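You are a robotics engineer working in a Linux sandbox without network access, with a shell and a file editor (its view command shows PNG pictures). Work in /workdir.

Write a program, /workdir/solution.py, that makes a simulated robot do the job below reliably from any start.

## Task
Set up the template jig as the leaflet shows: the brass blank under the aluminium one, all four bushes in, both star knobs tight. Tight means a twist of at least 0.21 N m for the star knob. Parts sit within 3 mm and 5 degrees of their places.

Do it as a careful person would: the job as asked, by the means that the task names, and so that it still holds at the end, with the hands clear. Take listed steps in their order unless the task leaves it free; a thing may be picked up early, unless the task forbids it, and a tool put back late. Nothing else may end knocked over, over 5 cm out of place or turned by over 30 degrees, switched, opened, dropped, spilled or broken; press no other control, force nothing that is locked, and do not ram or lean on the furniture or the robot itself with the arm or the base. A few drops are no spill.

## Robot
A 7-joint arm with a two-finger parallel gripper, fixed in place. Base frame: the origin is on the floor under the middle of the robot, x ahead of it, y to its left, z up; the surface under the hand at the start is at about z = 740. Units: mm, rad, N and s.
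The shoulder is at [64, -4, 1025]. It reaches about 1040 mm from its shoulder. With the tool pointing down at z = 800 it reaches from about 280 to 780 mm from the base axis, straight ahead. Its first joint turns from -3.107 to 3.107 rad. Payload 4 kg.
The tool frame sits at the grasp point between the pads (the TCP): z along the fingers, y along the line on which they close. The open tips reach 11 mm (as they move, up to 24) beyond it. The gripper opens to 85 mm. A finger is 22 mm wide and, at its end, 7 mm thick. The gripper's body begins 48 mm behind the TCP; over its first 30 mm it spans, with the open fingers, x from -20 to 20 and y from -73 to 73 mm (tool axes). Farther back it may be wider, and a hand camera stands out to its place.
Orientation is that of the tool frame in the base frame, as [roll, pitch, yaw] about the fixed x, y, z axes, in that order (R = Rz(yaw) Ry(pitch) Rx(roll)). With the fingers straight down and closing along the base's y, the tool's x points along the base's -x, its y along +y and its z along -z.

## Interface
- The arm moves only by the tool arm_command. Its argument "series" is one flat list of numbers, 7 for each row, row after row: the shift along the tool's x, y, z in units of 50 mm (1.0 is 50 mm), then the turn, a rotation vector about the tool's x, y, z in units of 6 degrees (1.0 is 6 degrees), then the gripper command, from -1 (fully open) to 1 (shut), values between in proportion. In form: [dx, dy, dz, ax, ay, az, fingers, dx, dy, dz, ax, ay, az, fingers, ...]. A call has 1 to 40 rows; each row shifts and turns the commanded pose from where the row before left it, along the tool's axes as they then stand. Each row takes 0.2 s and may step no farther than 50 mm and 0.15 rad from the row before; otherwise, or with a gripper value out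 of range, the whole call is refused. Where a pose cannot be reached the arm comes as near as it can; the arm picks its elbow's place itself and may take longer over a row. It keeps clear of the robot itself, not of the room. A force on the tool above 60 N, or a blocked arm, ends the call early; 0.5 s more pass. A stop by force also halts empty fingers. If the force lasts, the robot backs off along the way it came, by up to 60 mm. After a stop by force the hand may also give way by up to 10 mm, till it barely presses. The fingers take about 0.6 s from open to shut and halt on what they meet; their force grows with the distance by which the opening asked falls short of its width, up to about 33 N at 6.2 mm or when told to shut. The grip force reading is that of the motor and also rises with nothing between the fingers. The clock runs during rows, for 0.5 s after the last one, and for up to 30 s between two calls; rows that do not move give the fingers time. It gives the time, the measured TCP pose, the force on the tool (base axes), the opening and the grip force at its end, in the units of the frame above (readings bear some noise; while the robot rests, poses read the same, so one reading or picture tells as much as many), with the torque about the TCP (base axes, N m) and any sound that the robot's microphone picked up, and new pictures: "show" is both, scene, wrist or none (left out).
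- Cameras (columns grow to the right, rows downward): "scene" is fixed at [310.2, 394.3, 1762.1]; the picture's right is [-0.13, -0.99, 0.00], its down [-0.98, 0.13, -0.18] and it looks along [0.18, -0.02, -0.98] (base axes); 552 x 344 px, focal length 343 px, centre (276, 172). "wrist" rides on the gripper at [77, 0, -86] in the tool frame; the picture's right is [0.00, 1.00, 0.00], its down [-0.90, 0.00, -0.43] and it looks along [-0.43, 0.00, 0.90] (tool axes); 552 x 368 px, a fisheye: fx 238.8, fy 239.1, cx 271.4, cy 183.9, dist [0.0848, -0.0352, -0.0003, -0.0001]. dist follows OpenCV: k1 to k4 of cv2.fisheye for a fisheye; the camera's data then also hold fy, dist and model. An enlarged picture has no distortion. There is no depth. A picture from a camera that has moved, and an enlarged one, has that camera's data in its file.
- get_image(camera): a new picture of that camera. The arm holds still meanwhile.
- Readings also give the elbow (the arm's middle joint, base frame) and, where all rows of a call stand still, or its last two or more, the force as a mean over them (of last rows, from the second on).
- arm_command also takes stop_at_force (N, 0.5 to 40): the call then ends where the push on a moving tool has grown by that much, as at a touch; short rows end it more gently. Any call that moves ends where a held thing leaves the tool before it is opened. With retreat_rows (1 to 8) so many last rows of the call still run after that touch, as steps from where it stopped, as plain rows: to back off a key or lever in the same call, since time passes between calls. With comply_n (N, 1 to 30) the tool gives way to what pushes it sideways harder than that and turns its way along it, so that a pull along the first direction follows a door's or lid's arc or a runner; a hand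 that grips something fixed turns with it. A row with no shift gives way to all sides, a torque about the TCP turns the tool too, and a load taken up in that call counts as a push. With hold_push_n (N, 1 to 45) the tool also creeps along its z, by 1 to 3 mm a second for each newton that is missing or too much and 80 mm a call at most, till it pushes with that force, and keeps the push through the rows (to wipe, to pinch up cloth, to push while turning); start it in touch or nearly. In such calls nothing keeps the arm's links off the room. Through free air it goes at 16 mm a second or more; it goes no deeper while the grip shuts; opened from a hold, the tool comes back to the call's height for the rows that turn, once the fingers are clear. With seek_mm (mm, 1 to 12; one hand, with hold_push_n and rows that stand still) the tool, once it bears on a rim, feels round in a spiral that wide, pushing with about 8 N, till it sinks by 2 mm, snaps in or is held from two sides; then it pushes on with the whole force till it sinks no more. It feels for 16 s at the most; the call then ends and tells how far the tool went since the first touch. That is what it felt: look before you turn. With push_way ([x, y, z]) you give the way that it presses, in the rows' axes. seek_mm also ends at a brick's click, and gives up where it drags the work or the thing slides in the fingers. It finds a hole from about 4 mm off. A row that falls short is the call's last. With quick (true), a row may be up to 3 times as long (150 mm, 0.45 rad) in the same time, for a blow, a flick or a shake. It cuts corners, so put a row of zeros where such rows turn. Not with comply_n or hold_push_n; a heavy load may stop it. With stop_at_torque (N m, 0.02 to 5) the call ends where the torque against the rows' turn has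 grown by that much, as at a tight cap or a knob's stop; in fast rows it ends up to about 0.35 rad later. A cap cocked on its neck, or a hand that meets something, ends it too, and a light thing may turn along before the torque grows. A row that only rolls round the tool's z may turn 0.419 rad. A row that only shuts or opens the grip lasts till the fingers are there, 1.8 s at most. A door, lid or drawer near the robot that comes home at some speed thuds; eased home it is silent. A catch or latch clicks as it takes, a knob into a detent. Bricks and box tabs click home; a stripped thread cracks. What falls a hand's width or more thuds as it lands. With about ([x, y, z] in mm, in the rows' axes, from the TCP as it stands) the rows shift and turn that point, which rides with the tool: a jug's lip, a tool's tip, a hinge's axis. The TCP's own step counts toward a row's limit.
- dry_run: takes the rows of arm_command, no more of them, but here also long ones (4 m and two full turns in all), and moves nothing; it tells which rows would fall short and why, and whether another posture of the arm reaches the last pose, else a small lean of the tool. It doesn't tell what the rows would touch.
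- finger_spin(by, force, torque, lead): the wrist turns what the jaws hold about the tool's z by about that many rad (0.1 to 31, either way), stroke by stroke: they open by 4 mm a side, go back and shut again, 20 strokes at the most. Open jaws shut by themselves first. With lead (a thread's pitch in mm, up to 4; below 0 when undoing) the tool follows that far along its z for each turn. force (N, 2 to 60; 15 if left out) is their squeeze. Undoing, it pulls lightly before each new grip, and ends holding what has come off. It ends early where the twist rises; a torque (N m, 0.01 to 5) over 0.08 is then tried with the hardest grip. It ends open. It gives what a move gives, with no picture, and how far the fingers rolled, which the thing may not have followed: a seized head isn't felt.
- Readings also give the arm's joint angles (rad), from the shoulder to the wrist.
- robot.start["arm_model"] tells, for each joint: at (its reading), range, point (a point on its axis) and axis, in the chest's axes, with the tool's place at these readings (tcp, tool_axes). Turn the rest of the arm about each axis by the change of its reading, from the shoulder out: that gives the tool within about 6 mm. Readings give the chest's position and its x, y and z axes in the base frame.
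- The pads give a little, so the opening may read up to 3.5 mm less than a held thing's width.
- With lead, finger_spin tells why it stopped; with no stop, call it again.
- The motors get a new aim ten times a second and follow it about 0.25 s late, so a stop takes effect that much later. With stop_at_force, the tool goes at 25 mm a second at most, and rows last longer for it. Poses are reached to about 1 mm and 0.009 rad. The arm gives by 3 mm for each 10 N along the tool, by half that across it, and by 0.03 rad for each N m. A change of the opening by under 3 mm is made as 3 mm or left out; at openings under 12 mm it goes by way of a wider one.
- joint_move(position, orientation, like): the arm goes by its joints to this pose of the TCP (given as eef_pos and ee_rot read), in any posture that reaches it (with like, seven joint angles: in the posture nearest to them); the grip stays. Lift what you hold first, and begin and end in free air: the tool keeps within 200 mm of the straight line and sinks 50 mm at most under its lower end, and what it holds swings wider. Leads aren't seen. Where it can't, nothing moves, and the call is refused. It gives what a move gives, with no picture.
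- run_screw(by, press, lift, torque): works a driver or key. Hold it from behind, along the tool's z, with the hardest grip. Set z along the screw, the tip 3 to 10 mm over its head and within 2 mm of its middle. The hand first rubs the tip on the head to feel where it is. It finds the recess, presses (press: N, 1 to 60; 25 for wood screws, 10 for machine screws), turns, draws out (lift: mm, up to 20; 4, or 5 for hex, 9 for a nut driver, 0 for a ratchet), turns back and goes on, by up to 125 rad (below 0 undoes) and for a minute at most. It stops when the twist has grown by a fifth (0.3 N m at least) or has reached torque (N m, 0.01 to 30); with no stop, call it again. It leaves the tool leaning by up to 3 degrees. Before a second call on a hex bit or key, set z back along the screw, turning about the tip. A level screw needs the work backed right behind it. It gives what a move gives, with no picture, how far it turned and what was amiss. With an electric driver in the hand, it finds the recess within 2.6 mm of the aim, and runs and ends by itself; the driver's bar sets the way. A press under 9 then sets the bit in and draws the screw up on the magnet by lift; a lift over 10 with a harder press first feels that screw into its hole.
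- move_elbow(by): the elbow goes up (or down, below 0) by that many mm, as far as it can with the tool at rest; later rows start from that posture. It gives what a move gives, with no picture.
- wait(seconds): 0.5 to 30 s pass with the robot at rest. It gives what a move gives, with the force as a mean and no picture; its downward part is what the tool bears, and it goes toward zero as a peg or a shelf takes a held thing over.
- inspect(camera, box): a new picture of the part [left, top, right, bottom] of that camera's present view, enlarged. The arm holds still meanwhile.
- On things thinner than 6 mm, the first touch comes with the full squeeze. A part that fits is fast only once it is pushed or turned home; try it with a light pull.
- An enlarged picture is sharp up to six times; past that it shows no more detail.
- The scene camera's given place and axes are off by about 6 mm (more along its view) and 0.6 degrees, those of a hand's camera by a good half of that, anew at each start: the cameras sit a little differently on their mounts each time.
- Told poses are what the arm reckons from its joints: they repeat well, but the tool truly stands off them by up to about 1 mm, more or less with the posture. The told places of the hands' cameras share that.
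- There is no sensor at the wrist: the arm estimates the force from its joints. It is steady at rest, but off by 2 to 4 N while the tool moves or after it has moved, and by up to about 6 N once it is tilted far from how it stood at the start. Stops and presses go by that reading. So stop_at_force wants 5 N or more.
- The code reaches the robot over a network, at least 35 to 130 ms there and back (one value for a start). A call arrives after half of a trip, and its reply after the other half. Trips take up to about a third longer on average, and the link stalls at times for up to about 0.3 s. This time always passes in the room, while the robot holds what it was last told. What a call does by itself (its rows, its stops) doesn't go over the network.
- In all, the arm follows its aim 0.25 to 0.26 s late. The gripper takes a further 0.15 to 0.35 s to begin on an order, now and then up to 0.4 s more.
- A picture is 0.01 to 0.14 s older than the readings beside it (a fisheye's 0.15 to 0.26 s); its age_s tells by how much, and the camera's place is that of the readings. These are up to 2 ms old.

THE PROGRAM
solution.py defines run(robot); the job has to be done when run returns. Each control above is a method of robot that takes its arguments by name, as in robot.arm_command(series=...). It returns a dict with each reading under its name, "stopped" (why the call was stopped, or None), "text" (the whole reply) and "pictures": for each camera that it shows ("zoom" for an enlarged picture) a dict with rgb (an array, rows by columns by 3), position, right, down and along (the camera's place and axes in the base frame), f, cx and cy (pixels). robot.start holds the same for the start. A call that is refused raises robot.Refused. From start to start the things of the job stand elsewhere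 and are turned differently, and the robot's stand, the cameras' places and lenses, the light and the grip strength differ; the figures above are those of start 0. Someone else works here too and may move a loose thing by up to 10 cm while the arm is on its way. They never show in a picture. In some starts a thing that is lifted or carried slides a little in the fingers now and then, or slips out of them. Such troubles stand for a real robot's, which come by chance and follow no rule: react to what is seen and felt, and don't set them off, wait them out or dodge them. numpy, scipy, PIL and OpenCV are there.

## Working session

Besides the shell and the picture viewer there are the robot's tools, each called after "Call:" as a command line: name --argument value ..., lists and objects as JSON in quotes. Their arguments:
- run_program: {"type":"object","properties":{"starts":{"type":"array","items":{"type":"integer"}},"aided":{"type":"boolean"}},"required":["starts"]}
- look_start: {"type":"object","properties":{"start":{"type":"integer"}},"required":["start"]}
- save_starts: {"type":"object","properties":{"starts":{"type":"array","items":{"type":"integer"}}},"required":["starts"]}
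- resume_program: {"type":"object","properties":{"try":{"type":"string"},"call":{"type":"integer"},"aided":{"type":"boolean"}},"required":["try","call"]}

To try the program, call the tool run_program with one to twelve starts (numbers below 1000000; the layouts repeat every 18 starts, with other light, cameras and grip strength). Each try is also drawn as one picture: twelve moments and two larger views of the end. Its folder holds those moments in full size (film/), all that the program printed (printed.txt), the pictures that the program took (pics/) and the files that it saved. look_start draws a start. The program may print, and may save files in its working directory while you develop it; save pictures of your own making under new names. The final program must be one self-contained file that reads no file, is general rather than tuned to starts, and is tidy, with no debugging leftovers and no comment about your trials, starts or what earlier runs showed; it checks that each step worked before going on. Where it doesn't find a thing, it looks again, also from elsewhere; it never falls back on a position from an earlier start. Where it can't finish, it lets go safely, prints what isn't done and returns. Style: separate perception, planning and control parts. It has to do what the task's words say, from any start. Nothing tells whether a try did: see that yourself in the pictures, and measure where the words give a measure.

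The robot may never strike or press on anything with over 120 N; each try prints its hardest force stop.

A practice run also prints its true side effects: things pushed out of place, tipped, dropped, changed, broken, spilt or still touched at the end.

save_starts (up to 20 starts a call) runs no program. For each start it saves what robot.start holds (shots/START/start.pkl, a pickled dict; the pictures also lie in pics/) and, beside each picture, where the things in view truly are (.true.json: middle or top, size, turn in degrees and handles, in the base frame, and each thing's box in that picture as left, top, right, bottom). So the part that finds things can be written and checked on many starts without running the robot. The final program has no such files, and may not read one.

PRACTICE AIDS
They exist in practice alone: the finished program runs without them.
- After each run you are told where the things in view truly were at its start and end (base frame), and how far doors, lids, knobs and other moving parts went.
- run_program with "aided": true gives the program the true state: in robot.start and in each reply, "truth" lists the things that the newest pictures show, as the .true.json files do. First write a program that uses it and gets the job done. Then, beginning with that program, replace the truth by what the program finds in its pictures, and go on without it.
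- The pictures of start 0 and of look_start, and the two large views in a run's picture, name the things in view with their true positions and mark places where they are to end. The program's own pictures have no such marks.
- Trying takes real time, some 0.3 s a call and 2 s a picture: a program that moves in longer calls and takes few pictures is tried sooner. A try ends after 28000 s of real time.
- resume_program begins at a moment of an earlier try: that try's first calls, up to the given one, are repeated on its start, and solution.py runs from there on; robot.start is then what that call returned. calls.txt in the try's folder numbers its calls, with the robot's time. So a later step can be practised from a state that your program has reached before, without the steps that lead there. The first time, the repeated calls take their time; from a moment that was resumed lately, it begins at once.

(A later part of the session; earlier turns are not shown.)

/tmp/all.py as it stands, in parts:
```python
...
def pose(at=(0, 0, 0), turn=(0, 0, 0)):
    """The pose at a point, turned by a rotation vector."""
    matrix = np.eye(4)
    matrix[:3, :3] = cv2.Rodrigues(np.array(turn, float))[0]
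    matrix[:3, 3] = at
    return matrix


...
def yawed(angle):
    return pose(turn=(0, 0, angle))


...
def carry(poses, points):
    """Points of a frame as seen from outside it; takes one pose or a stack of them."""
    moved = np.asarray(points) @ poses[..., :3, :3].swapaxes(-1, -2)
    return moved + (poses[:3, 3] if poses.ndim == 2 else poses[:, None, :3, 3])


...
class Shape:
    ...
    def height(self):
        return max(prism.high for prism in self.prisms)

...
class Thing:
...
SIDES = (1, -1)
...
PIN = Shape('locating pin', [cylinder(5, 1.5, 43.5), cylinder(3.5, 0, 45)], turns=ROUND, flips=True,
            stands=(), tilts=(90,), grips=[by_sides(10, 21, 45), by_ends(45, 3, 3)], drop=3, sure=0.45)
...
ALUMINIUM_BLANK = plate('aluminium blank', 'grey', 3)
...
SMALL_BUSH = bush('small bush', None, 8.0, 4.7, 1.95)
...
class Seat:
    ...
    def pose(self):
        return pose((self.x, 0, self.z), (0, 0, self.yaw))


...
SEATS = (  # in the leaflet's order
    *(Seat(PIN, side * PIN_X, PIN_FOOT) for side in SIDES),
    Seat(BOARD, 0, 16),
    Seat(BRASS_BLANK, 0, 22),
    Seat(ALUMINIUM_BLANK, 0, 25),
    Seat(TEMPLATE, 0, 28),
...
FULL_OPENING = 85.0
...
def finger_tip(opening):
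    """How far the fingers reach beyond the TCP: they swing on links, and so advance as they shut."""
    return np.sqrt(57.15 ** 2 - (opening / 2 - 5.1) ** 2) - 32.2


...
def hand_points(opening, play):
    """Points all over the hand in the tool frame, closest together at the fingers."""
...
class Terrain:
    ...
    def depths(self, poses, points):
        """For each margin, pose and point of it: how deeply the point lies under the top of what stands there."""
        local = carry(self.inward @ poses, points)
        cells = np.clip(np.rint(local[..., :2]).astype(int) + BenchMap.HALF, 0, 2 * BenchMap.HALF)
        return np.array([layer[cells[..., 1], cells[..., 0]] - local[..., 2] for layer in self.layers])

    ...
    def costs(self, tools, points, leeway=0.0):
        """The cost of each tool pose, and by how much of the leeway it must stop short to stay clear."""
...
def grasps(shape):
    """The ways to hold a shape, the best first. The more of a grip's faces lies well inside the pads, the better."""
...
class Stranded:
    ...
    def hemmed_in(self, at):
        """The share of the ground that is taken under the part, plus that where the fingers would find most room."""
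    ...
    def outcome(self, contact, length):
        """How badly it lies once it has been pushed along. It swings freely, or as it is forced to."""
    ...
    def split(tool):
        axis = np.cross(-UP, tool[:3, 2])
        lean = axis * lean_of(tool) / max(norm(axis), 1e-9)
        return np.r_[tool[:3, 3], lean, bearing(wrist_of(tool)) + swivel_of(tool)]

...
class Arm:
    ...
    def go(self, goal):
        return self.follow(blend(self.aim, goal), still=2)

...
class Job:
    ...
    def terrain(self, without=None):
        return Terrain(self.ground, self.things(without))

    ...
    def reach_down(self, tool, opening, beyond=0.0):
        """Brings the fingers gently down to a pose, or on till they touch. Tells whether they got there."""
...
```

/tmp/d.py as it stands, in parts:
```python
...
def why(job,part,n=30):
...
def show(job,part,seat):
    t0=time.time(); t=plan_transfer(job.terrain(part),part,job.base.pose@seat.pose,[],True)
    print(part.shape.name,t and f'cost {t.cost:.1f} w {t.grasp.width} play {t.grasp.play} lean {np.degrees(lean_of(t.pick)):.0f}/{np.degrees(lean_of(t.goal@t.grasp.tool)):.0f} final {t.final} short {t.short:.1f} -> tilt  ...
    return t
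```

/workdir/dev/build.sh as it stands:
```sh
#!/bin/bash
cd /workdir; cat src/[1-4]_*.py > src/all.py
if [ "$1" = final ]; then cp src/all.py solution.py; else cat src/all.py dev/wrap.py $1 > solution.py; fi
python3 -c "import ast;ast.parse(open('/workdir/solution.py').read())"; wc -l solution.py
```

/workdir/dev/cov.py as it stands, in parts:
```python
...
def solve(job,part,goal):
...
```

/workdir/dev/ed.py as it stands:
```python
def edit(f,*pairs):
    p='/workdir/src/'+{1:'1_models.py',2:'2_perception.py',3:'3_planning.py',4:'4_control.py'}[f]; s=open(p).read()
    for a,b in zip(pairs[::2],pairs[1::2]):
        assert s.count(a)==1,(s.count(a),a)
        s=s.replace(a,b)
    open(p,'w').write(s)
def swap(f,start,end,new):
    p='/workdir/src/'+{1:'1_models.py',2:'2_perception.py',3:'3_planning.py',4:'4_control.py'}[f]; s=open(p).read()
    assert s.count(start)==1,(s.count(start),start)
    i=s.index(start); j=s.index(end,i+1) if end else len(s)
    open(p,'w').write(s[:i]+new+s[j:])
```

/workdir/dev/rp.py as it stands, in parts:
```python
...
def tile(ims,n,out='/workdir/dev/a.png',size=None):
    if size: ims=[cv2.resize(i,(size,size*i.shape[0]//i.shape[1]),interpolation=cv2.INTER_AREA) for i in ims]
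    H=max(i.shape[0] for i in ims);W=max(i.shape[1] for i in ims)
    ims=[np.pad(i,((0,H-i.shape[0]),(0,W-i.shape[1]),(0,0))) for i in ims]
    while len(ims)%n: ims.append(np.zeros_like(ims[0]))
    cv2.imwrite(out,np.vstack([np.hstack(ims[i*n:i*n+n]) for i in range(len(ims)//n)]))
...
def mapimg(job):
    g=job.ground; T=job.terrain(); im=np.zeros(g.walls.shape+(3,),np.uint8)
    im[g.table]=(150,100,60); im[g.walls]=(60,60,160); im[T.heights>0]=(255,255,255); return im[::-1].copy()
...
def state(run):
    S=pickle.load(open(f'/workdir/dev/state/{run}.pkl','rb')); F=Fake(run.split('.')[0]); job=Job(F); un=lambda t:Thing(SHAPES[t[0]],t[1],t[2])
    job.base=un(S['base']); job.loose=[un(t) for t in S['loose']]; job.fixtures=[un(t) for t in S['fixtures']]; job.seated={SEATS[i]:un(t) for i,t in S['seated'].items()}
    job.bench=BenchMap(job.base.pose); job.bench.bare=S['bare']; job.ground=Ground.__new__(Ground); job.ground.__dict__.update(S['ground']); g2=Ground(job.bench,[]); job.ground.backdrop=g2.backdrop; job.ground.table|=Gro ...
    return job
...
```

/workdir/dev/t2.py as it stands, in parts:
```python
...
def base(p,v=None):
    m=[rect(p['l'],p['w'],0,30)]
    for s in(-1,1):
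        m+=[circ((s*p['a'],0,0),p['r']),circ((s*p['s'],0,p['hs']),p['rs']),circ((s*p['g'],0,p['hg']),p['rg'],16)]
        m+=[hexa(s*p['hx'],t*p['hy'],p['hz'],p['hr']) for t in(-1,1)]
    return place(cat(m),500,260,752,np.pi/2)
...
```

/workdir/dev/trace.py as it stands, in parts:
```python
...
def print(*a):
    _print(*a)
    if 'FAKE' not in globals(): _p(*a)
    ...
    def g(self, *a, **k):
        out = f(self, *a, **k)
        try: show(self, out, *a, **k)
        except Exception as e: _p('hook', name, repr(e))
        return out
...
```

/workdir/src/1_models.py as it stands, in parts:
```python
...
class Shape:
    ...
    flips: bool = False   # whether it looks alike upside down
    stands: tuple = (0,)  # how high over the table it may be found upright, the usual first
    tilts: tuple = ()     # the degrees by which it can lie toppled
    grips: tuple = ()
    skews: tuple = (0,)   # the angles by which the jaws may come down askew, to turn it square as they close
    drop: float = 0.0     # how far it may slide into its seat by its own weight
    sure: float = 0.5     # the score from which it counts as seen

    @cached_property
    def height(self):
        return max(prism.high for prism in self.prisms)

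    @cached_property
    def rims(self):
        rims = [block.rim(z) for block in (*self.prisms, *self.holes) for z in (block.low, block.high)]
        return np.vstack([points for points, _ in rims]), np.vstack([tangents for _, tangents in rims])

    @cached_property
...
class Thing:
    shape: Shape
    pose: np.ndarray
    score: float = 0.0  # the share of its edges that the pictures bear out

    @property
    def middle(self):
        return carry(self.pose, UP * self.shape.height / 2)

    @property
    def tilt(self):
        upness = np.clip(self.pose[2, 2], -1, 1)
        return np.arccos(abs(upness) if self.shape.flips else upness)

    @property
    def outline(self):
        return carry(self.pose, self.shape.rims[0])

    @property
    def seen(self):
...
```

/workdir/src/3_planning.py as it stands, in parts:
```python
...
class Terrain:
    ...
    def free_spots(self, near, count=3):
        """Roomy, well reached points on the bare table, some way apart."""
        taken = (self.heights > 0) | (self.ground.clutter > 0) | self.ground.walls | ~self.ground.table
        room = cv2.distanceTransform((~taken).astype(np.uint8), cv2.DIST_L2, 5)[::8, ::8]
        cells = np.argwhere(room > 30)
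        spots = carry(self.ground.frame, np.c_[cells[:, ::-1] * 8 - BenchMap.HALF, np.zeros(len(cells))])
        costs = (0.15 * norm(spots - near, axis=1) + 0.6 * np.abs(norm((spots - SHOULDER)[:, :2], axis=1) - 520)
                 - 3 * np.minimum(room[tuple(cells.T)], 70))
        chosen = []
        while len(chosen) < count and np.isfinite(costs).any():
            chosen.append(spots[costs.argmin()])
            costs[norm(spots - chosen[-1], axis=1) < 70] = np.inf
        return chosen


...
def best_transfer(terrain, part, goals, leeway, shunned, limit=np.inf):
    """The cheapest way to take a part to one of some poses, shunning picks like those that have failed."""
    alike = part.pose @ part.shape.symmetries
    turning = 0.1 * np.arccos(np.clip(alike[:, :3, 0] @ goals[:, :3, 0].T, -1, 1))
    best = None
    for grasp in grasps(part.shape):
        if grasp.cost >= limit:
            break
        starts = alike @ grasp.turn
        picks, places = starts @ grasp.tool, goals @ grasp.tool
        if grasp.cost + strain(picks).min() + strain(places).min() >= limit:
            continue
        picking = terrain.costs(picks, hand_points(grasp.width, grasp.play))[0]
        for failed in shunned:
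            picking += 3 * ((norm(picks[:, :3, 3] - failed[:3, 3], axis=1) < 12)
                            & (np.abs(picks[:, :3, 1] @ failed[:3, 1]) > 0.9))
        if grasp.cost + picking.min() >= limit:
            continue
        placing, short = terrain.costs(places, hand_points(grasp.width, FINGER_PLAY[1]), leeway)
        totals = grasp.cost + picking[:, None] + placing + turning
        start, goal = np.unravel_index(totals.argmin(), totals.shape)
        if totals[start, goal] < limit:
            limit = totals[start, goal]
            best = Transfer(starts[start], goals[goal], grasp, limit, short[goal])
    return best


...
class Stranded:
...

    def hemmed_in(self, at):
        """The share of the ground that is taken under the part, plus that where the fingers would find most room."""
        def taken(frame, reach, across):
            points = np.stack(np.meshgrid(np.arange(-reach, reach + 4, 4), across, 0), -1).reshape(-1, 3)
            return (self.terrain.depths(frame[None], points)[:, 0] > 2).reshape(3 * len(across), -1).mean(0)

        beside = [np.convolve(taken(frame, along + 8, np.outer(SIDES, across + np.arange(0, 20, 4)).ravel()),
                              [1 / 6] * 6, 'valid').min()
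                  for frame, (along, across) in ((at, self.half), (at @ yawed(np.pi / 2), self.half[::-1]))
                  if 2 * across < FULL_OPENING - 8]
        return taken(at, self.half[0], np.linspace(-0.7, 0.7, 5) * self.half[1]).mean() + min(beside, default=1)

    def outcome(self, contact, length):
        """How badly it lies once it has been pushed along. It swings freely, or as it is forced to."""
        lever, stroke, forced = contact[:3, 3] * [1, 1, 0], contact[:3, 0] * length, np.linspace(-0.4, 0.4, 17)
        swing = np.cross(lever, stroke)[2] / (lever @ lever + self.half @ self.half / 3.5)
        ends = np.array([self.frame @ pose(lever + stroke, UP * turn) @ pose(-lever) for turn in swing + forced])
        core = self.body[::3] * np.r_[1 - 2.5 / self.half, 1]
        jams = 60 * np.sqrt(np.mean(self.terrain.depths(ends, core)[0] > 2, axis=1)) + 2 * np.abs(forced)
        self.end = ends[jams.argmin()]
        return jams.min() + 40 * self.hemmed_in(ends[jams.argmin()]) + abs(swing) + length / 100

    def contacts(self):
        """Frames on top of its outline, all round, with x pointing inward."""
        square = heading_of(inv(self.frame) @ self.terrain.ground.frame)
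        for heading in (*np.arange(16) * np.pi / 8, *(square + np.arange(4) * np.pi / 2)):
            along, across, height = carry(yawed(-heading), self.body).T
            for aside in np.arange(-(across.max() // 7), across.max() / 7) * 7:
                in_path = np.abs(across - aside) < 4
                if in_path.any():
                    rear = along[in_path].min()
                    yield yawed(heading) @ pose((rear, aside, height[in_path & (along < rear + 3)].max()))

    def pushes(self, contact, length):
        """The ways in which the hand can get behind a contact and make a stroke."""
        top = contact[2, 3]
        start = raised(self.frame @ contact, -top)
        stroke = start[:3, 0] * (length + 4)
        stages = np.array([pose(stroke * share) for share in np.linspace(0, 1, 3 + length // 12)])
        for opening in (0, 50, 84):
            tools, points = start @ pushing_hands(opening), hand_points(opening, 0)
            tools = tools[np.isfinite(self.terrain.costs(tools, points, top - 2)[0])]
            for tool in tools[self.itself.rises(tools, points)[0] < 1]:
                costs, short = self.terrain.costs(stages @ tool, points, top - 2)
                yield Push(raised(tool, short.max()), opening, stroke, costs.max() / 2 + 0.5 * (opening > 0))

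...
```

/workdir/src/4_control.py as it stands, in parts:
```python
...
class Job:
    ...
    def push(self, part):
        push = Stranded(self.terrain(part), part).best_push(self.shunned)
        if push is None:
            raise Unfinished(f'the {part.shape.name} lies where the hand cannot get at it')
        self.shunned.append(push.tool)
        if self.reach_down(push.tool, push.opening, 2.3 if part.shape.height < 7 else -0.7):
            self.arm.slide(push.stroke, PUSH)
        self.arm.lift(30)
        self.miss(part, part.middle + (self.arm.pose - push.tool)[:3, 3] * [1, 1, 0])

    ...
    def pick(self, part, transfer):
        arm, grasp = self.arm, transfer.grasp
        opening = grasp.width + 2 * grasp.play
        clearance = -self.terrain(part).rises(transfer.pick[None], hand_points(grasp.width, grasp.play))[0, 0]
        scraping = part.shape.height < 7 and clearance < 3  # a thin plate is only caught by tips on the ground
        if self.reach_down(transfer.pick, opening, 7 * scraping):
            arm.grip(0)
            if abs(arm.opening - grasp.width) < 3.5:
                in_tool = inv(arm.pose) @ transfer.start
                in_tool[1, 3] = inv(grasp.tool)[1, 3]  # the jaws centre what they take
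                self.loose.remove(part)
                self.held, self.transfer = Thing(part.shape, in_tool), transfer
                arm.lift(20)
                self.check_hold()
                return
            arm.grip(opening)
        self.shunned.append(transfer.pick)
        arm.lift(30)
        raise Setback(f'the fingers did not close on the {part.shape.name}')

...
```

```bash
cd /workdir; cat > /tmp/e.py <<'E'
__name__='x'; exec(open('/workdir/dev/cov.py').read())
for run,shape in (('038_start118',PIN),('038_start128',SMALL_BUSH)):
    job=state(run); part=[t for t in job.loose if t.shape is shape][-1]; job.loose.remove(part)
    seat=next(s for s in SEATS if s not in job.seated); print(run,carry(inv(job.base.pose),part.middle),np.degrees(part.tilt))
    print(solve(job,part,job.base.pose@seat.pose))
job=state('038_start115'); print([t.shape.name for t in job.loose])
part=Thing(ALUMINIUM_BLANK,pose((236,-578,740.3),(0,0,0))); print(solve(job,part,job.base.pose@SEATS[4].pose))
E
python3 /tmp/e.py; sed -n '60,66p' runs/038_start118/calls.txt | cut -c1-150;  sed -n '158,163p' runs/038_start128/calls.txt | cut -c1-150; sed -n '148,154p' runs/038_start115/calls.txt | cut -c1-150; tail -12 runs/038_start118/trace.txt | cut -c1-200
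```

```text
038_start118 [ 46.56 -50.08   4.86] 89.42825204554515
(True, ['clear', 'aside'])
038_start128 [-87.66 -10.49  25.31] 179.98234561593281
(True, ['push50/30/0', 'aside'])
['strap clamp', 'strap clamp', 'drill template', 'star knob', 'small bush', 'small bush', 'large bush', 'star knob', 'heel spacer', 'heel spacer', 'large bush']
(False, ['push0/15/1', 'clear', 'clear', 'push0/15/0', 'push0/15/0', 'clear', 'push0/15/0'])
60 164.2 s inspect
61 167.7 s arm_command
62 167.7 s inspect
63 175.1 s arm_command
64 175.2 s inspect
65 189.6 s arm_command
66 193.7 s arm_command
158 335.3 s arm_command
159 335.4 s inspect
160 340.3 s arm_command
161 340.4 s inspect
162 361.7 s arm_command
163 365.9 s arm_command
148 398.7 s arm_command
149 401.1 s arm_command
150 405.0 s arm_command
151 406.2 s arm_command
152 406.2 s inspect
153 410.2 s arm_command
154 410.3 s inspect
#46   overlook [502. 207. 749.] True
#52   examine locating pin [445. 213. 749.] h0 -> [444.58 213.58 744.02] 0.47 tilt 89.0
#52   searched; truth []
#55   wipe [17.32 -9.99  0.  ] [438.5 184.1 764.1] [-4.8, 1.3, 3.8] 
#56   miss locating pin [445. 214. 744.] 0.68
#56 Trying again: the locating pin had to be pushed into the open.
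#58   overlook [462. 204. 749.] True
#64   examine locating pin [450. 214. 749.] h0 -> [451.91 213.02 744.16] 0.54 tilt 89.4
#64   searched; truth []
#64 Stopping: the locating pin lies where the hand cannot get at it.
#66 Not done: locating pin not in place; locating pin not in place; backing board not in place; brass blank not in place; aluminium blank not in place; drill template not in place; small bush not in p
#66 calls 67 real 263 cpu 61
```

```bash
cd /workdir; cat > /tmp/e.py <<'E'
__name__='x'; exec(open('/workdir/dev/cov.py').read()); exec(open('/tmp/d.py').read().split('\n',1)[1])
job=state('038_start115')
for z in (740.3,740.66):
  for y in (-578,-350):
    part=Thing(ALUMINIUM_BLANK,pose((236,y,z),(0,0,0))); show(job,part,SEATS[4])
part=Thing(ALUMINIUM_BLANK,pose((236,-578,740.3),(0,0,0)));job.loose.append(part)
a=mapimg(job)[640-230:640+120,640-300:640+300]; job.loose.remove(part)
print(solve(job,part,job.base.pose@SEATS[4].pose)); why(job,part,6)
tile([a,mapimg(job)[640-230:640+120,640-300:640+300]],2)
print(sorted({(round(carry(g.tool,[0,0,finger_tip(56)])[2],1),round(g.cost,1)) for g in grasps(ALUMINIUM_BLANK) if abs(g.tool[0,3])<1 and g.tool[2,2]<-.999}))
E
python3 /tmp/e.py
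```

```text
aluminium blank None 4.3
aluminium blank None 4.0
aluminium blank None 3.9
aluminium blank cost 3.7 w 56 play 6.0 lean 0/0 final True short 0.0 -> tilt 0 0.4
(False, ['push0/15/1', 'clear', 'clear', 'push0/15/0', 'push0/15/0', 'clear', 'push0/15/0'])
aluminium blank [24.38 87.65  1.14]
   (56, 0, 0, 0) (-0.5, 0.1, 0.1, np.float64(22.3), [-11.0, -33.0, 20.0], [-33.0, 65.0, 1.0])
   (56, 0, 0, 180) (-0.5, 0.3, 0.3, np.float64(22.3), [-11.0, -33.0, 20.0], [-42.0, 134.0, 1.0])
   (56, 12, -15, 0) (1.7, 0.2, 0.2, np.float64(8.7), [-11.0, -38.0, 20.0], [-0.0, 54.0, -2.0])
   (56, 12, 165, 0) (1.7, 0.2, 0.2, np.float64(8.7), [11.0, -35.0, 20.0], [-20.0, 60.0, -2.0])
   (56, 12, -15, 180) (1.7, 0.3, 0.3, np.float64(8.7), [11.0, -35.0, 20.0], [14.0, 126.0, -2.0])
   (56, 12, 165, 180) (1.7, 0.8, 0.7, np.float64(8.7), [-11.0, -38.0, 20.0], [-6.0, 132.0, -2.0])
[(np.float64(-9.5), np.float64(0.0)), (np.float64(-9.5), np.float64(1.5)), (np.float64(-7.0), np.float64(0.0)), (np.float64(-7.0), np.float64(1.5)), (np.float64(-5.0), np.float64(0.0)), (np.float64(-5.0), np.float64(1.5)), (np.float64(-3.5), np.float64(0.1)), (np.float64(-3.5), np.float64(1.6)), (np.float64(-2.0), np.float64(0.6)), (np.float64(-2.0), np.float64(2.1)), (np.float64(-0.5), np.float64(1.8)), (np.float64(-0.5), np.float64(3.3)), (np.float64(0.9), np.float64(3.1)), (np.float64(0.9), np.float64(4.6))]
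```

View /workdir/dev/a.png

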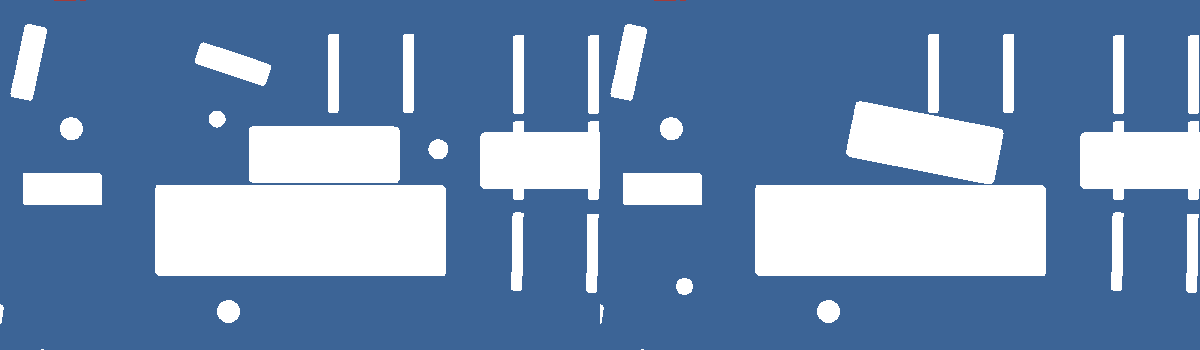

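```bash
cd /workdir; python3 - <<'E'
exec(open('dev/ed.py').read())
edit(1,'''    @cached_property
    def rims(self):''','''    @property
    def thin(self):
        """Whether finger tips only catch it, as it lies on the ground, if they touch the ground too."""
        return self.height < 7

    @cached_property
    def rims(self):''')
edit(3,"picking = terrain.costs(picks, hand_points(grasp.width, grasp.play))[0]","picking = terrain.costs(picks, hand_points(grasp.width, grasp.play), 1.5 * part.shape.thin)[0]")
edit(4,"""        scraping = part.shape.height < 7 and clearance < 3  # a thin plate is only caught by tips on the ground
        if self.reach_down(transfer.pick, opening, 7 * scraping):""","""        if self.reach_down(transfer.pick, opening, 7 * (part.shape.thin and clearance < 3)):""",
"2.3 if part.shape.height < 7 else -0.7","2.3 if part.shape.thin else -0.7")
E
cat > /tmp/e.py <<'E'
__name__='x'; exec(open('/workdir/dev/cov.py').read()); exec(open('/tmp/d.py').read().split('\n',1)[1])
job=state('038_start115')
for z in (739.5,740.3,740.66):
    part=Thing(ALUMINIUM_BLANK,pose((236,-350,z),(0,0,0))); t=show(job,part,SEATS[4]); print(t and carry(t.pick,[0,0,finger_tip(56)]))
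part=Thing(ALUMINIUM_BLANK,pose((236,-578,740.3),(0,0,0)))
print(solve(job,part,job.base.pose@SEATS[4].pose))
E
python3 /tmp/e.py; python3 dev/mkres.py 038_start115 'job.lost[ALUMINIUM_BLANK]=(np.array([232,-599,741.]),[]); last=5'; grep -n "^def _hook\|_hook(Arm, 'slide'" dev/trace.py | head
```

```text
aluminium blank cost 3.9 w 56 play 6.0 lean 0/0 final True short 0.0 -> tilt 0 0.6
[ 236.  -350.   740.4]
aluminium blank cost 3.7 w 56 play 6.0 lean 0/0 final True short 0.0 -> tilt 0 0.4
[ 236.  -350.   741.2]
aluminium blank cost 2.8 w 56 play 6.0 lean 0/0 final True short 1.3 -> tilt 0 0.3
[ 236.   -350.    740.16]
(True, ['push0/15/1', 'direct'])
1940 solution.py
7:def _hook(cls, name, show):
39:_hook(Arm, 'slide', lambda s, o, sl, f: norm(sl[:2])>1 and _p('  wipe',sl,s.pose[:3,3],s.reading['force'],(o or '')[:20]))
```

Call:
resume_program --try "038_start115" --call 149

```text
start 115: the program ran to its end; ended at 995 s after 167 calls; force stops 0; side effects: none; picture: runs/039_start115/film.png
truly, at the start (base frame, mm): locating pin middle [478.0, -541.0, 766.0], turned 180.0 degrees; brown backing board middle [190.0, -658.0, 755.0], turned 180.0 degrees; brass blank middle [4.0, -480.0, 753.0], turned 179.0 degrees; long aluminium blank middle [5.0, -658.0, 753.0], turned 180.0 degrees; red drill template middle [5.0, -572.0, 756.0], turned 180.0 degrees; large drill bush middle [122.0, -582.0, 749.0], turned 14.0 degrees; small drill bush middle [344.0, -612.0, 749.0], turned 128.0 degrees; small drill bush middle [21.0, -802.0, 749.0], turned -1.0 degrees; large drill bush middle [383.0, -367.0, 749.0], turned -70.0 degrees; blue heel spacer middle [490.0, -602.0, 750.0], turned 102.0 degrees; strap clamp middle [328.0, -667.0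, 745.0], turned -19.0 degrees; blue heel spacer middle [331.0, -420.0, 750.0], turned -173.0 degrees; strap clamp middle [532.0, -669.0, 745.0], turned 78.0 degrees; star knob middle [571.0, -417.0, 754.0], turned -157.0 degrees; star knob middle [513.0, -365.0, 754.0], turned -11.0 degrees
truly, at the end (base frame, mm): locating pin middle [313.0, -502.0, 767.0], turned 180.0 degrees; locating pin middle [207.0, -502.0, 767.0], turned 176.0 degrees; brown backing board middle [260.0, -501.0, 759.0], turned 180.0 degrees; brass blank middle [260.0, -502.0, 763.0], turned 180.0 degrees; long aluminium blank middle [260.0, -502.0, 766.0], turned 180.0 degrees; red drill template middle [5.0, -572.0, 756.0], turned 180.0 degrees; large drill bush middle [-285.0, -393.0, 749.0], turned 15.0 degrees; small drill bush middle [435.0, -309.0, 749.0], turned 133.0 degrees; large drill bush middle [383.0, -367.0, 749.0], turned -70.0 degrees; blue heel spacer middle [490.0, -602.0, 750.0], turned 102.0 degrees; strap clamp middle [328.0, -667.0, 745.0], turned -19.0 degrees; blue heel spacer middle [331.0, -420.0, 750.0], turned -173.0 degrees; strap clamp middle [532.0, -669.0, 745.0], turned 78.0 degrees; star knob middle [571.0, -417.0, 754.0], turned -157.0 degrees; star knob middle [513.0, -365.0, 754.0], turned -11.0 degrees; template jig leaflet middle [304.0, -841.0, 873.0], turned -177.0 degrees
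Trying again: the aluminium blank had to be pushed into the open.
Trying again: a large bush had to be taken out of the way.
Trying again: the aluminium blank had to be pushed into the open.
Trying again: a small bush had to be taken out of the way.
Trying again: the aluminium blank had to be pushed into the open.
Trying again: the aluminium blank had to be pushed into the open.
Trying again: the aluminium blank had to be pushed into the open.
Trying again: the aluminium blank had to be pushed into the open.
Trying again: the aluminium blank had to be pushed into the open.
Trying again: the aluminium blank had to be pushed into the open.
Trying again: the aluminium blank had to be pushed into the open.
Not done: drill template not in place; small bush not in place; small bush not in place; large bush not in place; large bush not in place; heel spacer not in place; heel spacer not in place; strap clamp not in place; strap clamp not in place; star knob not in place; star knob not in place; star knob not tight; star knob not tight
calls 168 real 624 cpu 268
```

```bash
cd /workdir; cut -c1-170 runs/039_start115/trace.txt
```

```text
#2   overlook [ 232. -599.  751.] True
#8   examine aluminium blank [ 236. -579.  742.] h1 -> [ 235.85 -578.49  741.56] 0.92 tilt 0.1
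#8   searched; truth []
#11   wipe [-25.28 -22.74   0.  ] [ 306.7 -611.6  764.5] [1.2, 3.4, 3.5] 
#12   miss aluminium blank [ 236. -578.  742.] 0.88
#12 Trying again: the aluminium blank had to be pushed into the open.
#14   overlook [ 211. -602.  751.] True
#20   examine aluminium blank [ 220. -582.  742.] h1 -> [ 219.82 -581.07  742.1 ] 0.91 tilt 0.1
#20   searched; truth []
#22 PICK large bush at [ 121.96 -582.88  749.69] tilt 0.0 cost 0.1 lean 0.0/0.0 play 6.0 short 0.0 ASIDE sight 0.80
#28   hand 0.82 off [-0.5  -0.51  0.09] [-0. -0. -0.] guide 0.18 [0. 0.]
#31   down [ 0.31 -0.71 -0.27] of 5.5 F [-1.7, 0.8, 3.4] 
#35   back 0.86 off [ 0.15 -1.06  0.02] [-0.   0.  -0.1]
#35 Trying again: a large bush had to be taken out of the way.
#38   wipe [33.86 -3.12  0.  ] [ 162.  -569.5  764.7] [-4.4, 0.7, 3.5] 
#39   miss aluminium blank [ 220. -581.  742.] 0.86
#39 Trying again: the aluminium blank had to be pushed into the open.
#41   overlook [ 254. -584.  751.] True
#47   examine aluminium blank [ 244. -583.  742.] h1 -> [ 244.09 -583.12  742.42] 0.90 tilt 0.1
#47   searched; truth []
#49 PICK small bush at [ 343.55 -611.86  749.69] tilt 0.0 cost 0.0 lean 0.0/0.0 play 6.0 short 0.0 ASIDE sight 0.82
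#55   hand 0.77 off [ 0.21 -0.33  0.27] [-0.  0.  0.] guide 0.22 [0. 0.]
#57   down [ 0.16  0.18 -0.44] of 5.5 F [-1.3, 0.0, 5.7] 
#61   back 0.84 off [ 0.11  0.51 -0.01] [-0.  0.  0.]
#61 Trying again: a small bush had to be taken out of the way.
#64   wipe [33.87 -2.91  0.  ] [ 185.4 -572.3  764.5] [-3.6, 1.1, 4.9] 
#65   miss aluminium blank [ 244. -583.  742.] 0.84
#65 Trying again: the aluminium blank had to be pushed into the open.
#67   overlook [ 279. -586.  751.] True
#74   examine aluminium blank [ 269. -584.  742.] h1 -> [ 268.76 -584.43  741.94] 0.91 tilt 0.2
#74   searched; truth []
#77   wipe [-14.5  -12.27   0.  ] [ 350.7 -589.7  764.5] [0.8, 1.5, 1.2] 
#78   miss aluminium blank [ 269. -584.  742.] 0.71
#78 Trying again: the aluminium blank had to be pushed into the open.
#80   overlook [ 254. -597.  751.] True
#87   examine aluminium blank [ 264. -585.  742.] h1 -> [ 263.44 -585.13  741.86] 0.90 tilt 0.0
#87   searched; truth []
#90   wipe [19.    0.07  0.  ] [ 190.9 -565.7  764.7] [-3.8, 0.3, 3.3] 
#91   miss aluminium blank [ 263. -585.  742.] 0.85
#91 Trying again: the aluminium blank had to be pushed into the open.
#93   overlook [ 282. -585.  751.] True
#99   examine aluminium blank [ 275. -586.  743.] h1 -> [ 274.54 -585.97  742.29] 0.90 tilt 0.1
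#99   searched; truth []
#102   wipe [19.    0.07  0.  ] [ 203.1 -573.   764.6] [-2.1, 1.1, 2.1] 
#103   miss aluminium blank [ 275. -586.  742.] 0.71
#103 Trying again: the aluminium blank had to be pushed into the open.
#106   overlook [ 294. -586.  751.] True
#112   examine aluminium blank [ 285. -586.  742.] h1 -> [ 284.77 -586.31  742.66] 0.90 tilt 0.1
#112   searched; truth []
#115   wipe [19.    0.07  0.  ] [ 212.8 -565.5  764.8] [-2.1, 1.9, 5.5] 
#116   miss aluminium blank [ 285. -586.  743.] 0.73
#116 Trying again: the aluminium blank had to be pushed into the open.
#118   overlook [ 304. -586.  751.] True
#124   examine aluminium blank [ 295. -587.  743.] h1 -> [ 294.73 -585.75  741.99] 0.91 tilt 0.2
#124   searched; truth []
#127   wipe [19.    0.07  0.  ] [ 223.5 -573.2  764.6] [-1.3, 2.3, 2.4] 
#128   miss aluminium blank [ 295. -586.  742.] 0.73
#128 Trying again: the aluminium blank had to be pushed into the open.
#130   overlook [ 315. -586.  751.] True
#137   examine aluminium blank [ 305. -587.  742.] h1 -> [ 304.88 -587.61  742.17] 0.90 tilt 0.1
#137   searched; truth []
#142   wipe [-18.21  -5.41   0.  ] [ 382.2 -572.9  764.9] [2.4, 1.0, 2.9] 
#143   miss aluminium blank [ 305. -587.  742.] 0.86
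#143 Trying again: the aluminium blank had to be pushed into the open.
#145   overlook [ 287. -592.  751.] True
#151   examine aluminium blank [ 296. -590.  743.] h1 -> [ 295.67 -590.24  742.09] 0.90 tilt 0.1
#151   searched; truth []
#153 PICK aluminium blank at [ 295.35 -589.23  741.89] tilt 0.0 cost 19.9 lean 0.0/0.0 play 3.0 short 0.0  sight 0.86
#159   hand 0.78 off [-0.34 -0.34  1.02] [-0.   0.7 -0.1] guide 0.14 [0. 0.]
#161   down [-0.24 -0.29 -0.3 ] of 30.0 F [-1.0, 1.9, 3.1] 
#165   back 0.83 off [ 0.42 -0.14 -0.45] [-0.   0.1 -0. ]
#167 Not done: drill template not in place; small bush not in place; small bush not in place; large bush not in place; large bush not in place; heel spacer not in place; 
#167 calls 168 real 624 cpu 268
```

View /workdir/runs/039_start115/film.png

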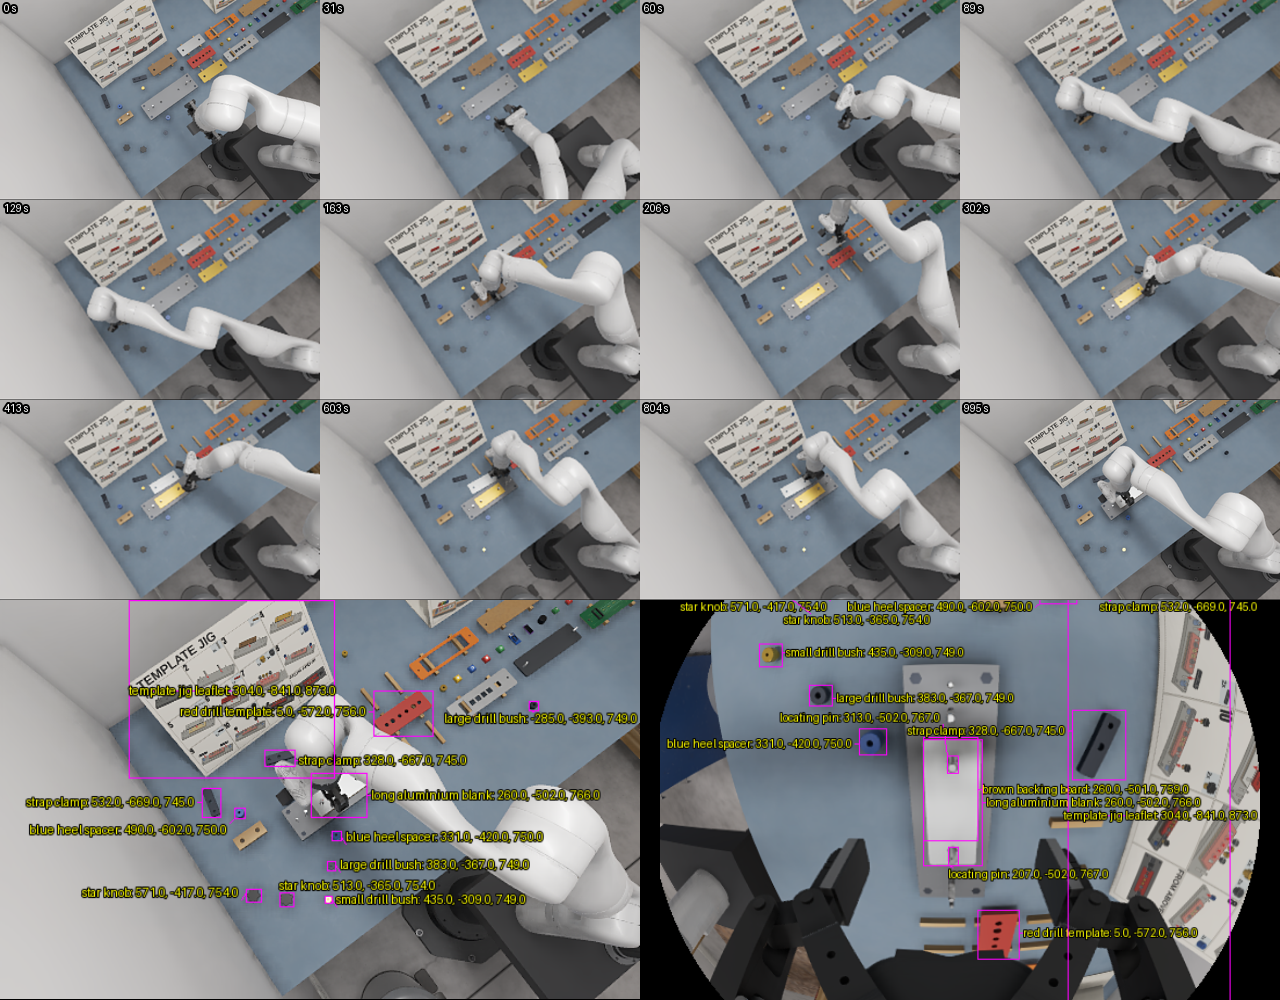

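```bash
cd /workdir; python3 - <<'E'
exec(open('dev/ed.py').read())
swap(3,"    def hemmed_in(self, at):","    def outcome(",'''    def hemmed_in(self, at):
        """The share of the ground that is taken under the part, plus that where the fingers would go."""
        def taken(frame, reach, across):
            points = np.stack(np.meshgrid(np.arange(-reach, reach + 4, 4), across, 0), -1).reshape(-1, 3)
            return (self.terrain.depths(frame[None], points)[:, 0] > 2).reshape(3 * len(across), -1).mean(0)

        sides = [taken(frame, 0.8 * along + 9, np.outer(SIDES, across + np.arange(0, 24, 4)).ravel())
                 for frame, (along, across) in ((at, self.half), (at @ yawed(np.pi / 2), self.half[::-1]))
                 if 2 * across < FULL_OPENING - 8]
        beside = min((np.convolve(side, [1 / 6] * 6, 'valid').min() + side.mean() / 3 for side in sides), default=1)
        return taken(at, self.half[0], np.linspace(-0.7, 0.7, 5) * self.half[1]).mean() + beside

''')
edit(3,"+ abs(swing) + length / 100","+ 6 * abs(swing) + length / 100",
"""                in_path = np.abs(across - aside) < 4
                if in_path.any():
                    rear = along[in_path].min()
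                    yield yawed(heading) @ pose((rear, aside, height[in_path & (along < rear + 3)].max()))
""","""                met = (np.abs(across - aside) < 4) & (along < along.min() + 3)
                if met.any():
                    yield yawed(heading) @ pose((along.min(), aside, height[met].max()))
""","(length + 4)","(length + 8)","costs = (0.15 * norm(spots - near, axis=1)","costs = (0.3 * norm(spots - near, axis=1)",
'"""Frames on top of its outline, all round, with x pointing inward."""','"""Frames on top of its outline, all round, where a finger that moves along their x would meet it first."""')
E
python3 /tmp/e.py; export OMP_NUM_THREADS=1; for s in 2019 2020 2032 2044 2059 2075 3006 3021 3071 3077 3079; do python3 dev/cov.py $s 1; done;  python3 dev/mkres.py 038_start115 'job.lost[ALUMINIUM_BLANK]=(np.array([232,-599,741.]),[]); last=5'
```

```text
aluminium blank cost 3.9 w 56 play 6.0 lean 0/0 final True short 0.0 -> tilt 0 0.5
[ 236.  -350.   740.4]
aluminium blank cost 3.7 w 56 play 6.0 lean 0/0 final True short 0.0 -> tilt 0 0.3
[ 236.  -350.   741.2]
aluminium blank cost 2.8 w 56 play 6.0 lean 0/0 final True short 1.3 -> tilt 0 0.2
[ 236.   -350.    740.16]
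(True, ['push0/75/6', 'direct'])
ok  2019 2 backing board [18. 80.  3.] 0 clear push0/75/2 direct 9s
ok  2020 7 small bush [-103.  -12.   24.] 90 push50/15/14 push50/30/0 aside 16s
ok  2032 8 large bush [ 85. -24.  25.] 90 push84/75/1 direct 8s
ok  2044 7 small bush [-95. -14.  24.] 90 push50/15/6 direct 8s
ok  2059 4 aluminium blank [85. 77.  2.] 0 push0/15/6 direct 6s
ok  2075 10 heel spacer [94. 15. 27.] 90 push84/15/6 direct 9s
ok  3006 0 locating pin [42. 59.  5.] 90 push0/110/6 direct 9s
ok  3021 3 brass blank [253.  13.  13.] 0 push0/15/3 direct 5s
ok  3071 8 large bush [14. 40. 25.] 90 push0/110/1 aside 9s
ok  3077 3 brass blank [264.  12.  14.] 0 direct 2s
ok  3079 10 heel spacer [87. 17. 27.] 90 push84/50/0 direct 8s
1939 solution.py
```

Call:
resume_program --try "038_start115" --call 149

```text
start 115: the program ran to its end; ended at 783 s after 102 calls; force stops 0; side effects: none; picture: runs/040_start115/film.png
truly, at the start (base frame, mm): locating pin middle [478.0, -541.0, 766.0], turned 180.0 degrees; brown backing board middle [190.0, -658.0, 755.0], turned 180.0 degrees; brass blank middle [4.0, -480.0, 753.0], turned 179.0 degrees; long aluminium blank middle [5.0, -658.0, 753.0], turned 180.0 degrees; red drill template middle [5.0, -572.0, 756.0], turned 180.0 degrees; large drill bush middle [122.0, -582.0, 749.0], turned 14.0 degrees; small drill bush middle [344.0, -612.0, 749.0], turned 128.0 degrees; small drill bush middle [21.0, -802.0, 749.0], turned -1.0 degrees; large drill bush middle [383.0, -367.0, 749.0], turned -70.0 degrees; blue heel spacer middle [490.0, -602.0, 750.0], turned 102.0 degrees; strap clamp middle [328.0, -667.0, 745.0], turned -19.0 degrees; blue heel spacer middle [331.0, -420.0, 750.0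], turned -173.0 degrees; strap clamp middle [532.0, -669.0, 745.0], turned 78.0 degrees; star knob middle [571.0, -417.0, 754.0], turned -157.0 degrees; star knob middle [513.0, -365.0, 754.0], turned -11.0 degrees
truly, at the end (base frame, mm): locating pin middle [313.0, -502.0, 767.0], turned 179.0 degrees; locating pin middle [207.0, -502.0, 767.0], turned 176.0 degrees; brown backing board middle [260.0, -501.0, 759.0], turned 180.0 degrees; brass blank middle [260.0, -502.0, 763.0], turned 180.0 degrees; long aluminium blank middle [261.0, -502.0, 766.0], turned -180.0 degrees; red drill template middle [5.0, -572.0, 756.0], turned 180.0 degrees; large drill bush middle [122.0, -582.0, 749.0], turned 14.0 degrees; small drill bush middle [476.0, -445.0, 749.0], turned 131.0 degrees; large drill bush middle [383.0, -367.0, 749.0], turned -70.0 degrees; blue heel spacer middle [490.0, -602.0, 750.0], turned 102.0 degrees; strap clamp middle [328.0, -667.0, 745.0], turned -19.0 degrees; blue heel spacer middle [331.0, -420.0, 750.0], turned -173.0 degrees; strap clamp middle [532.0, -669.0, 745.0], turned 78.0 degrees; star knob middle [571.0, -417.0, 754.0], turned -157.0 degrees; star knob middle [513.0, -365.0, 754.0], turned -11.0 degrees; template jig leaflet middle [304.0, -841.0, 873.0], turned -177.0 degrees
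Trying again: the aluminium blank had to be pushed into the open.
Trying again: a small bush had to be taken out of the way.
Trying again: the aluminium blank had to be pushed into the open.
Trying again: the aluminium blank had to be pushed into the open.
Trying again: the aluminium blank had to be pushed into the open.
Trying again: the aluminium blank had to be pushed into the open.
Not done: drill template not in place; small bush not in place; small bush not in place; large bush not in place; large bush not in place; heel spacer not in place; heel spacer not in place; strap clamp not in place; strap clamp not in place; star knob not in place; star knob not in place; star knob not tight; star knob not tight
calls 103 real 428 cpu 179
```

```bash
cd /workdir; cut -c1-170 runs/040_start115/trace.txt; python3 dev/mkres.py 038_start118 'last=2'
```

```text
#2   overlook [ 232. -599.  751.] True
#8   examine aluminium blank [ 236. -579.  742.] h1 -> [ 235.85 -578.28  741.6 ] 0.92 tilt 0.1
#8   searched; truth []
#11   wipe [21.69  7.66  0.  ] [ 140.4 -604.8  761.5] [-2.6, 2.1, 4.7] 
#12   miss aluminium blank [ 236. -578.  742.] 0.88
#12 Trying again: the aluminium blank had to be pushed into the open.
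#14   overlook [ 258. -571.  751.] True
#20   examine aluminium blank [ 250. -575.  742.] h1 -> [ 249.52 -574.86  741.7 ] 0.92 tilt 0.1
#20   searched; truth []
#22 PICK small bush at [ 343.93 -611.83  749.67] tilt 0.0 cost 0.0 lean 0.0/0.0 play 6.0 short 0.0 ASIDE sight 0.82
#28   hand 0.78 off [ 0.01 -0.36  0.1 ] [-0.  0.  0.] guide 0.21 [0. 0.]
#30   down [ 0.22  0.07 -0.09] of 5.5 F [-0.7, 1.0, 4.5] 
#34   back 0.81 off [0.1  0.06 0.06] [-0. -0. -0.]
#34 Trying again: a small bush had to be taken out of the way.
#37   wipe [21.21  8.89  0.  ] [ 176.6 -591.2  764.6] [-2.2, 0.5, 1.2] 
#38   miss aluminium blank [ 250. -575.  742.] 0.81
#38 Trying again: the aluminium blank had to be pushed into the open.
#41   overlook [ 271. -566.  751.] True
#47   examine aluminium blank [ 262. -575.  742.] h1 -> [ 262.07 -574.43  741.95] 0.91 tilt 0.2
#47   searched; truth []
#50   wipe [21.18  8.96  0.  ] [ 195.2 -599.1  764.8] [-4.5, 0.5, 3.7] 
#51   miss aluminium blank [ 262. -574.  742.] 0.87
#51 Trying again: the aluminium blank had to be pushed into the open.
#53   overlook [ 283. -566.  751.] True
#59   examine aluminium blank [ 284. -575.  742.] h1 -> [ 283.57 -575.04  742.08] 0.90 tilt 0.1
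#59   searched; truth []
#62   wipe [21.2   8.92  0.  ] [ 215.4 -603.   764.6] [-1.0, 0.9, 0.9] 
#63   miss aluminium blank [ 284. -575.  742.] 0.69
#63 Trying again: the aluminium blank had to be pushed into the open.
#66   overlook [ 304. -566.  751.] True
#72   examine aluminium blank [ 297. -575.  742.] h1 -> [ 297.18 -574.6   741.63] 0.91 tilt 0.3
#72   searched; truth []
#75   wipe [118.     0.45   0.  ] [ 305.1 -585.3  764.7] [-3.7, -0.4, 2.2] stopped in row 31: t
#76   miss aluminium blank [ 297. -575.  742.] 0.71
#76 Trying again: the aluminium blank had to be pushed into the open.
#78   overlook [ 399. -576.  751.] True
#84   examine aluminium blank [ 384. -576.  742.] h1 -> [ 384.97 -576.85  742.59] 0.92 tilt 0.1
#84   searched; truth []
#87 PICK aluminium blank at [ 384.74 -575.81  742.29] tilt 0.0 cost 10.2 lean 0.0/0.0 play 6.0 short 1.3  sight 0.88
#93   hand 0.72 off [-0.84 -0.23  1.32] [ 0.   0.7 -0.4] guide 0.14 [0. 0.]
#96   down [-0.38  0.11 -0.5 ] of 30.0 F [-1.3, 1.9, 1.8] 
#100   back 0.79 off [ 0.36  0.17 -0.65] [0. 0. 0.]
#102 Not done: drill template not in place; small bush not in place; small bush not in place; large bush not in place; large bush not in place; heel spacer not in place; 
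#102 calls 103 real 428 cpu 179
1939 solution.py
```

Call:
resume_program --try "038_start118" --call 64

```text
start 118: the program ran to its end; ended at 558 s after 131 calls; force stops 0; side effects: none; picture: runs/041_start118/film.png
truly, at the start (base frame, mm): locating pin middle [541.0, 522.0, 766.0], turned -90.0 degrees; locating pin middle [541.0, 478.0, 766.0], turned -90.0 degrees; brown backing board middle [658.0, 190.0, 755.0], turned -90.0 degrees; brass blank middle [486.0, 5.0, 753.0], turned -90.0 degrees; long aluminium blank middle [658.0, 5.0, 753.0], turned -90.0 degrees; red drill template middle [576.0, 5.0, 756.0], turned -91.0 degrees; large drill bush middle [619.0, 463.0, 749.0], turned 102.0 degrees; small drill bush middle [362.0, 417.0, 749.0], turned 139.0 degrees; small drill bush middle [407.0, 358.0, 749.0], turned -4.0 degrees; large drill bush middle [354.0, 474.0, 749.0], turned -30.0 degrees; blue heel spacer middle [434.0, 244.0, 750.0], turned -118.0 degrees; strap clamp middle [592.0, 337.0, 745.0], turned 102.0 degrees; blue heel spacer middle [312.0, 420.0, 750.0], turned -175.0 degrees; strap clamp middle [486.0, 595.0, 745.0], turned 157.0 degrees; star knob middle [604.0, 611.0, 754.0], turned -111.0 degrees; star knob middle [647.0, 399.0, 754.0], turned 96.0 degrees
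truly, at the end (base frame, mm): locating pin middle [501.0, 313.0, 766.0], turned -71.0 degrees; brown backing board middle [658.0, 190.0, 755.0], turned -90.0 degrees; brass blank middle [486.0, 5.0, 753.0], turned -90.0 degrees; long aluminium blank middle [658.0, 5.0, 753.0], turned -90.0 degrees; red drill template middle [576.0, 5.0, 756.0], turned -91.0 degrees; large drill bush middle [619.0, 463.0, 749.0], turned 102.0 degrees; small drill bush middle [362.0, 417.0, 749.0], turned 139.0 degrees; small drill bush middle [407.0, 358.0, 749.0], turned -4.0 degrees; large drill bush middle [354.0, 474.0, 749.0], turned -30.0 degrees; blue heel spacer middle [332.0, 340.0, 750.0], turned -124.0 degrees; strap clamp middle [592.0, 337.0, 745.0], turned 102.0 degrees; blue heel spacer middle [312.0, 420.0, 750.0], turned -175.0 degrees; strap clamp middle [486.0, 595.0, 745.0], turned 157.0 degrees; star knob middle [604.0, 611.0, 754.0], turned -111.0 degrees; star knob middle [647.0, 399.0, 754.0], turned 96.0 degrees; template jig leaflet middle [851.0, 285.0, 873.0], turned -85.0 degrees
Trying again: a heel spacer had to be taken out of the way.
Trying again: the locating pin had to be pushed into the open.
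Trying again: the locating pin had to be pushed into the open.
Trying again: the locating pin had to be pushed into the open.
Trying again: the locating pin slipped out of the fingers.
Not done: backing board not in place; brass blank not in place; aluminium blank not in place; drill template not in place; small bush not in place; small bush not in place; large bush not in place; large bush not in place; heel spacer not in place; heel spacer not in place; strap clamp not in place; strap clamp not in place; star knob not in place; star knob not in place; star knob not tight; star knob not tight
calls 132 real 368 cpu 139
```

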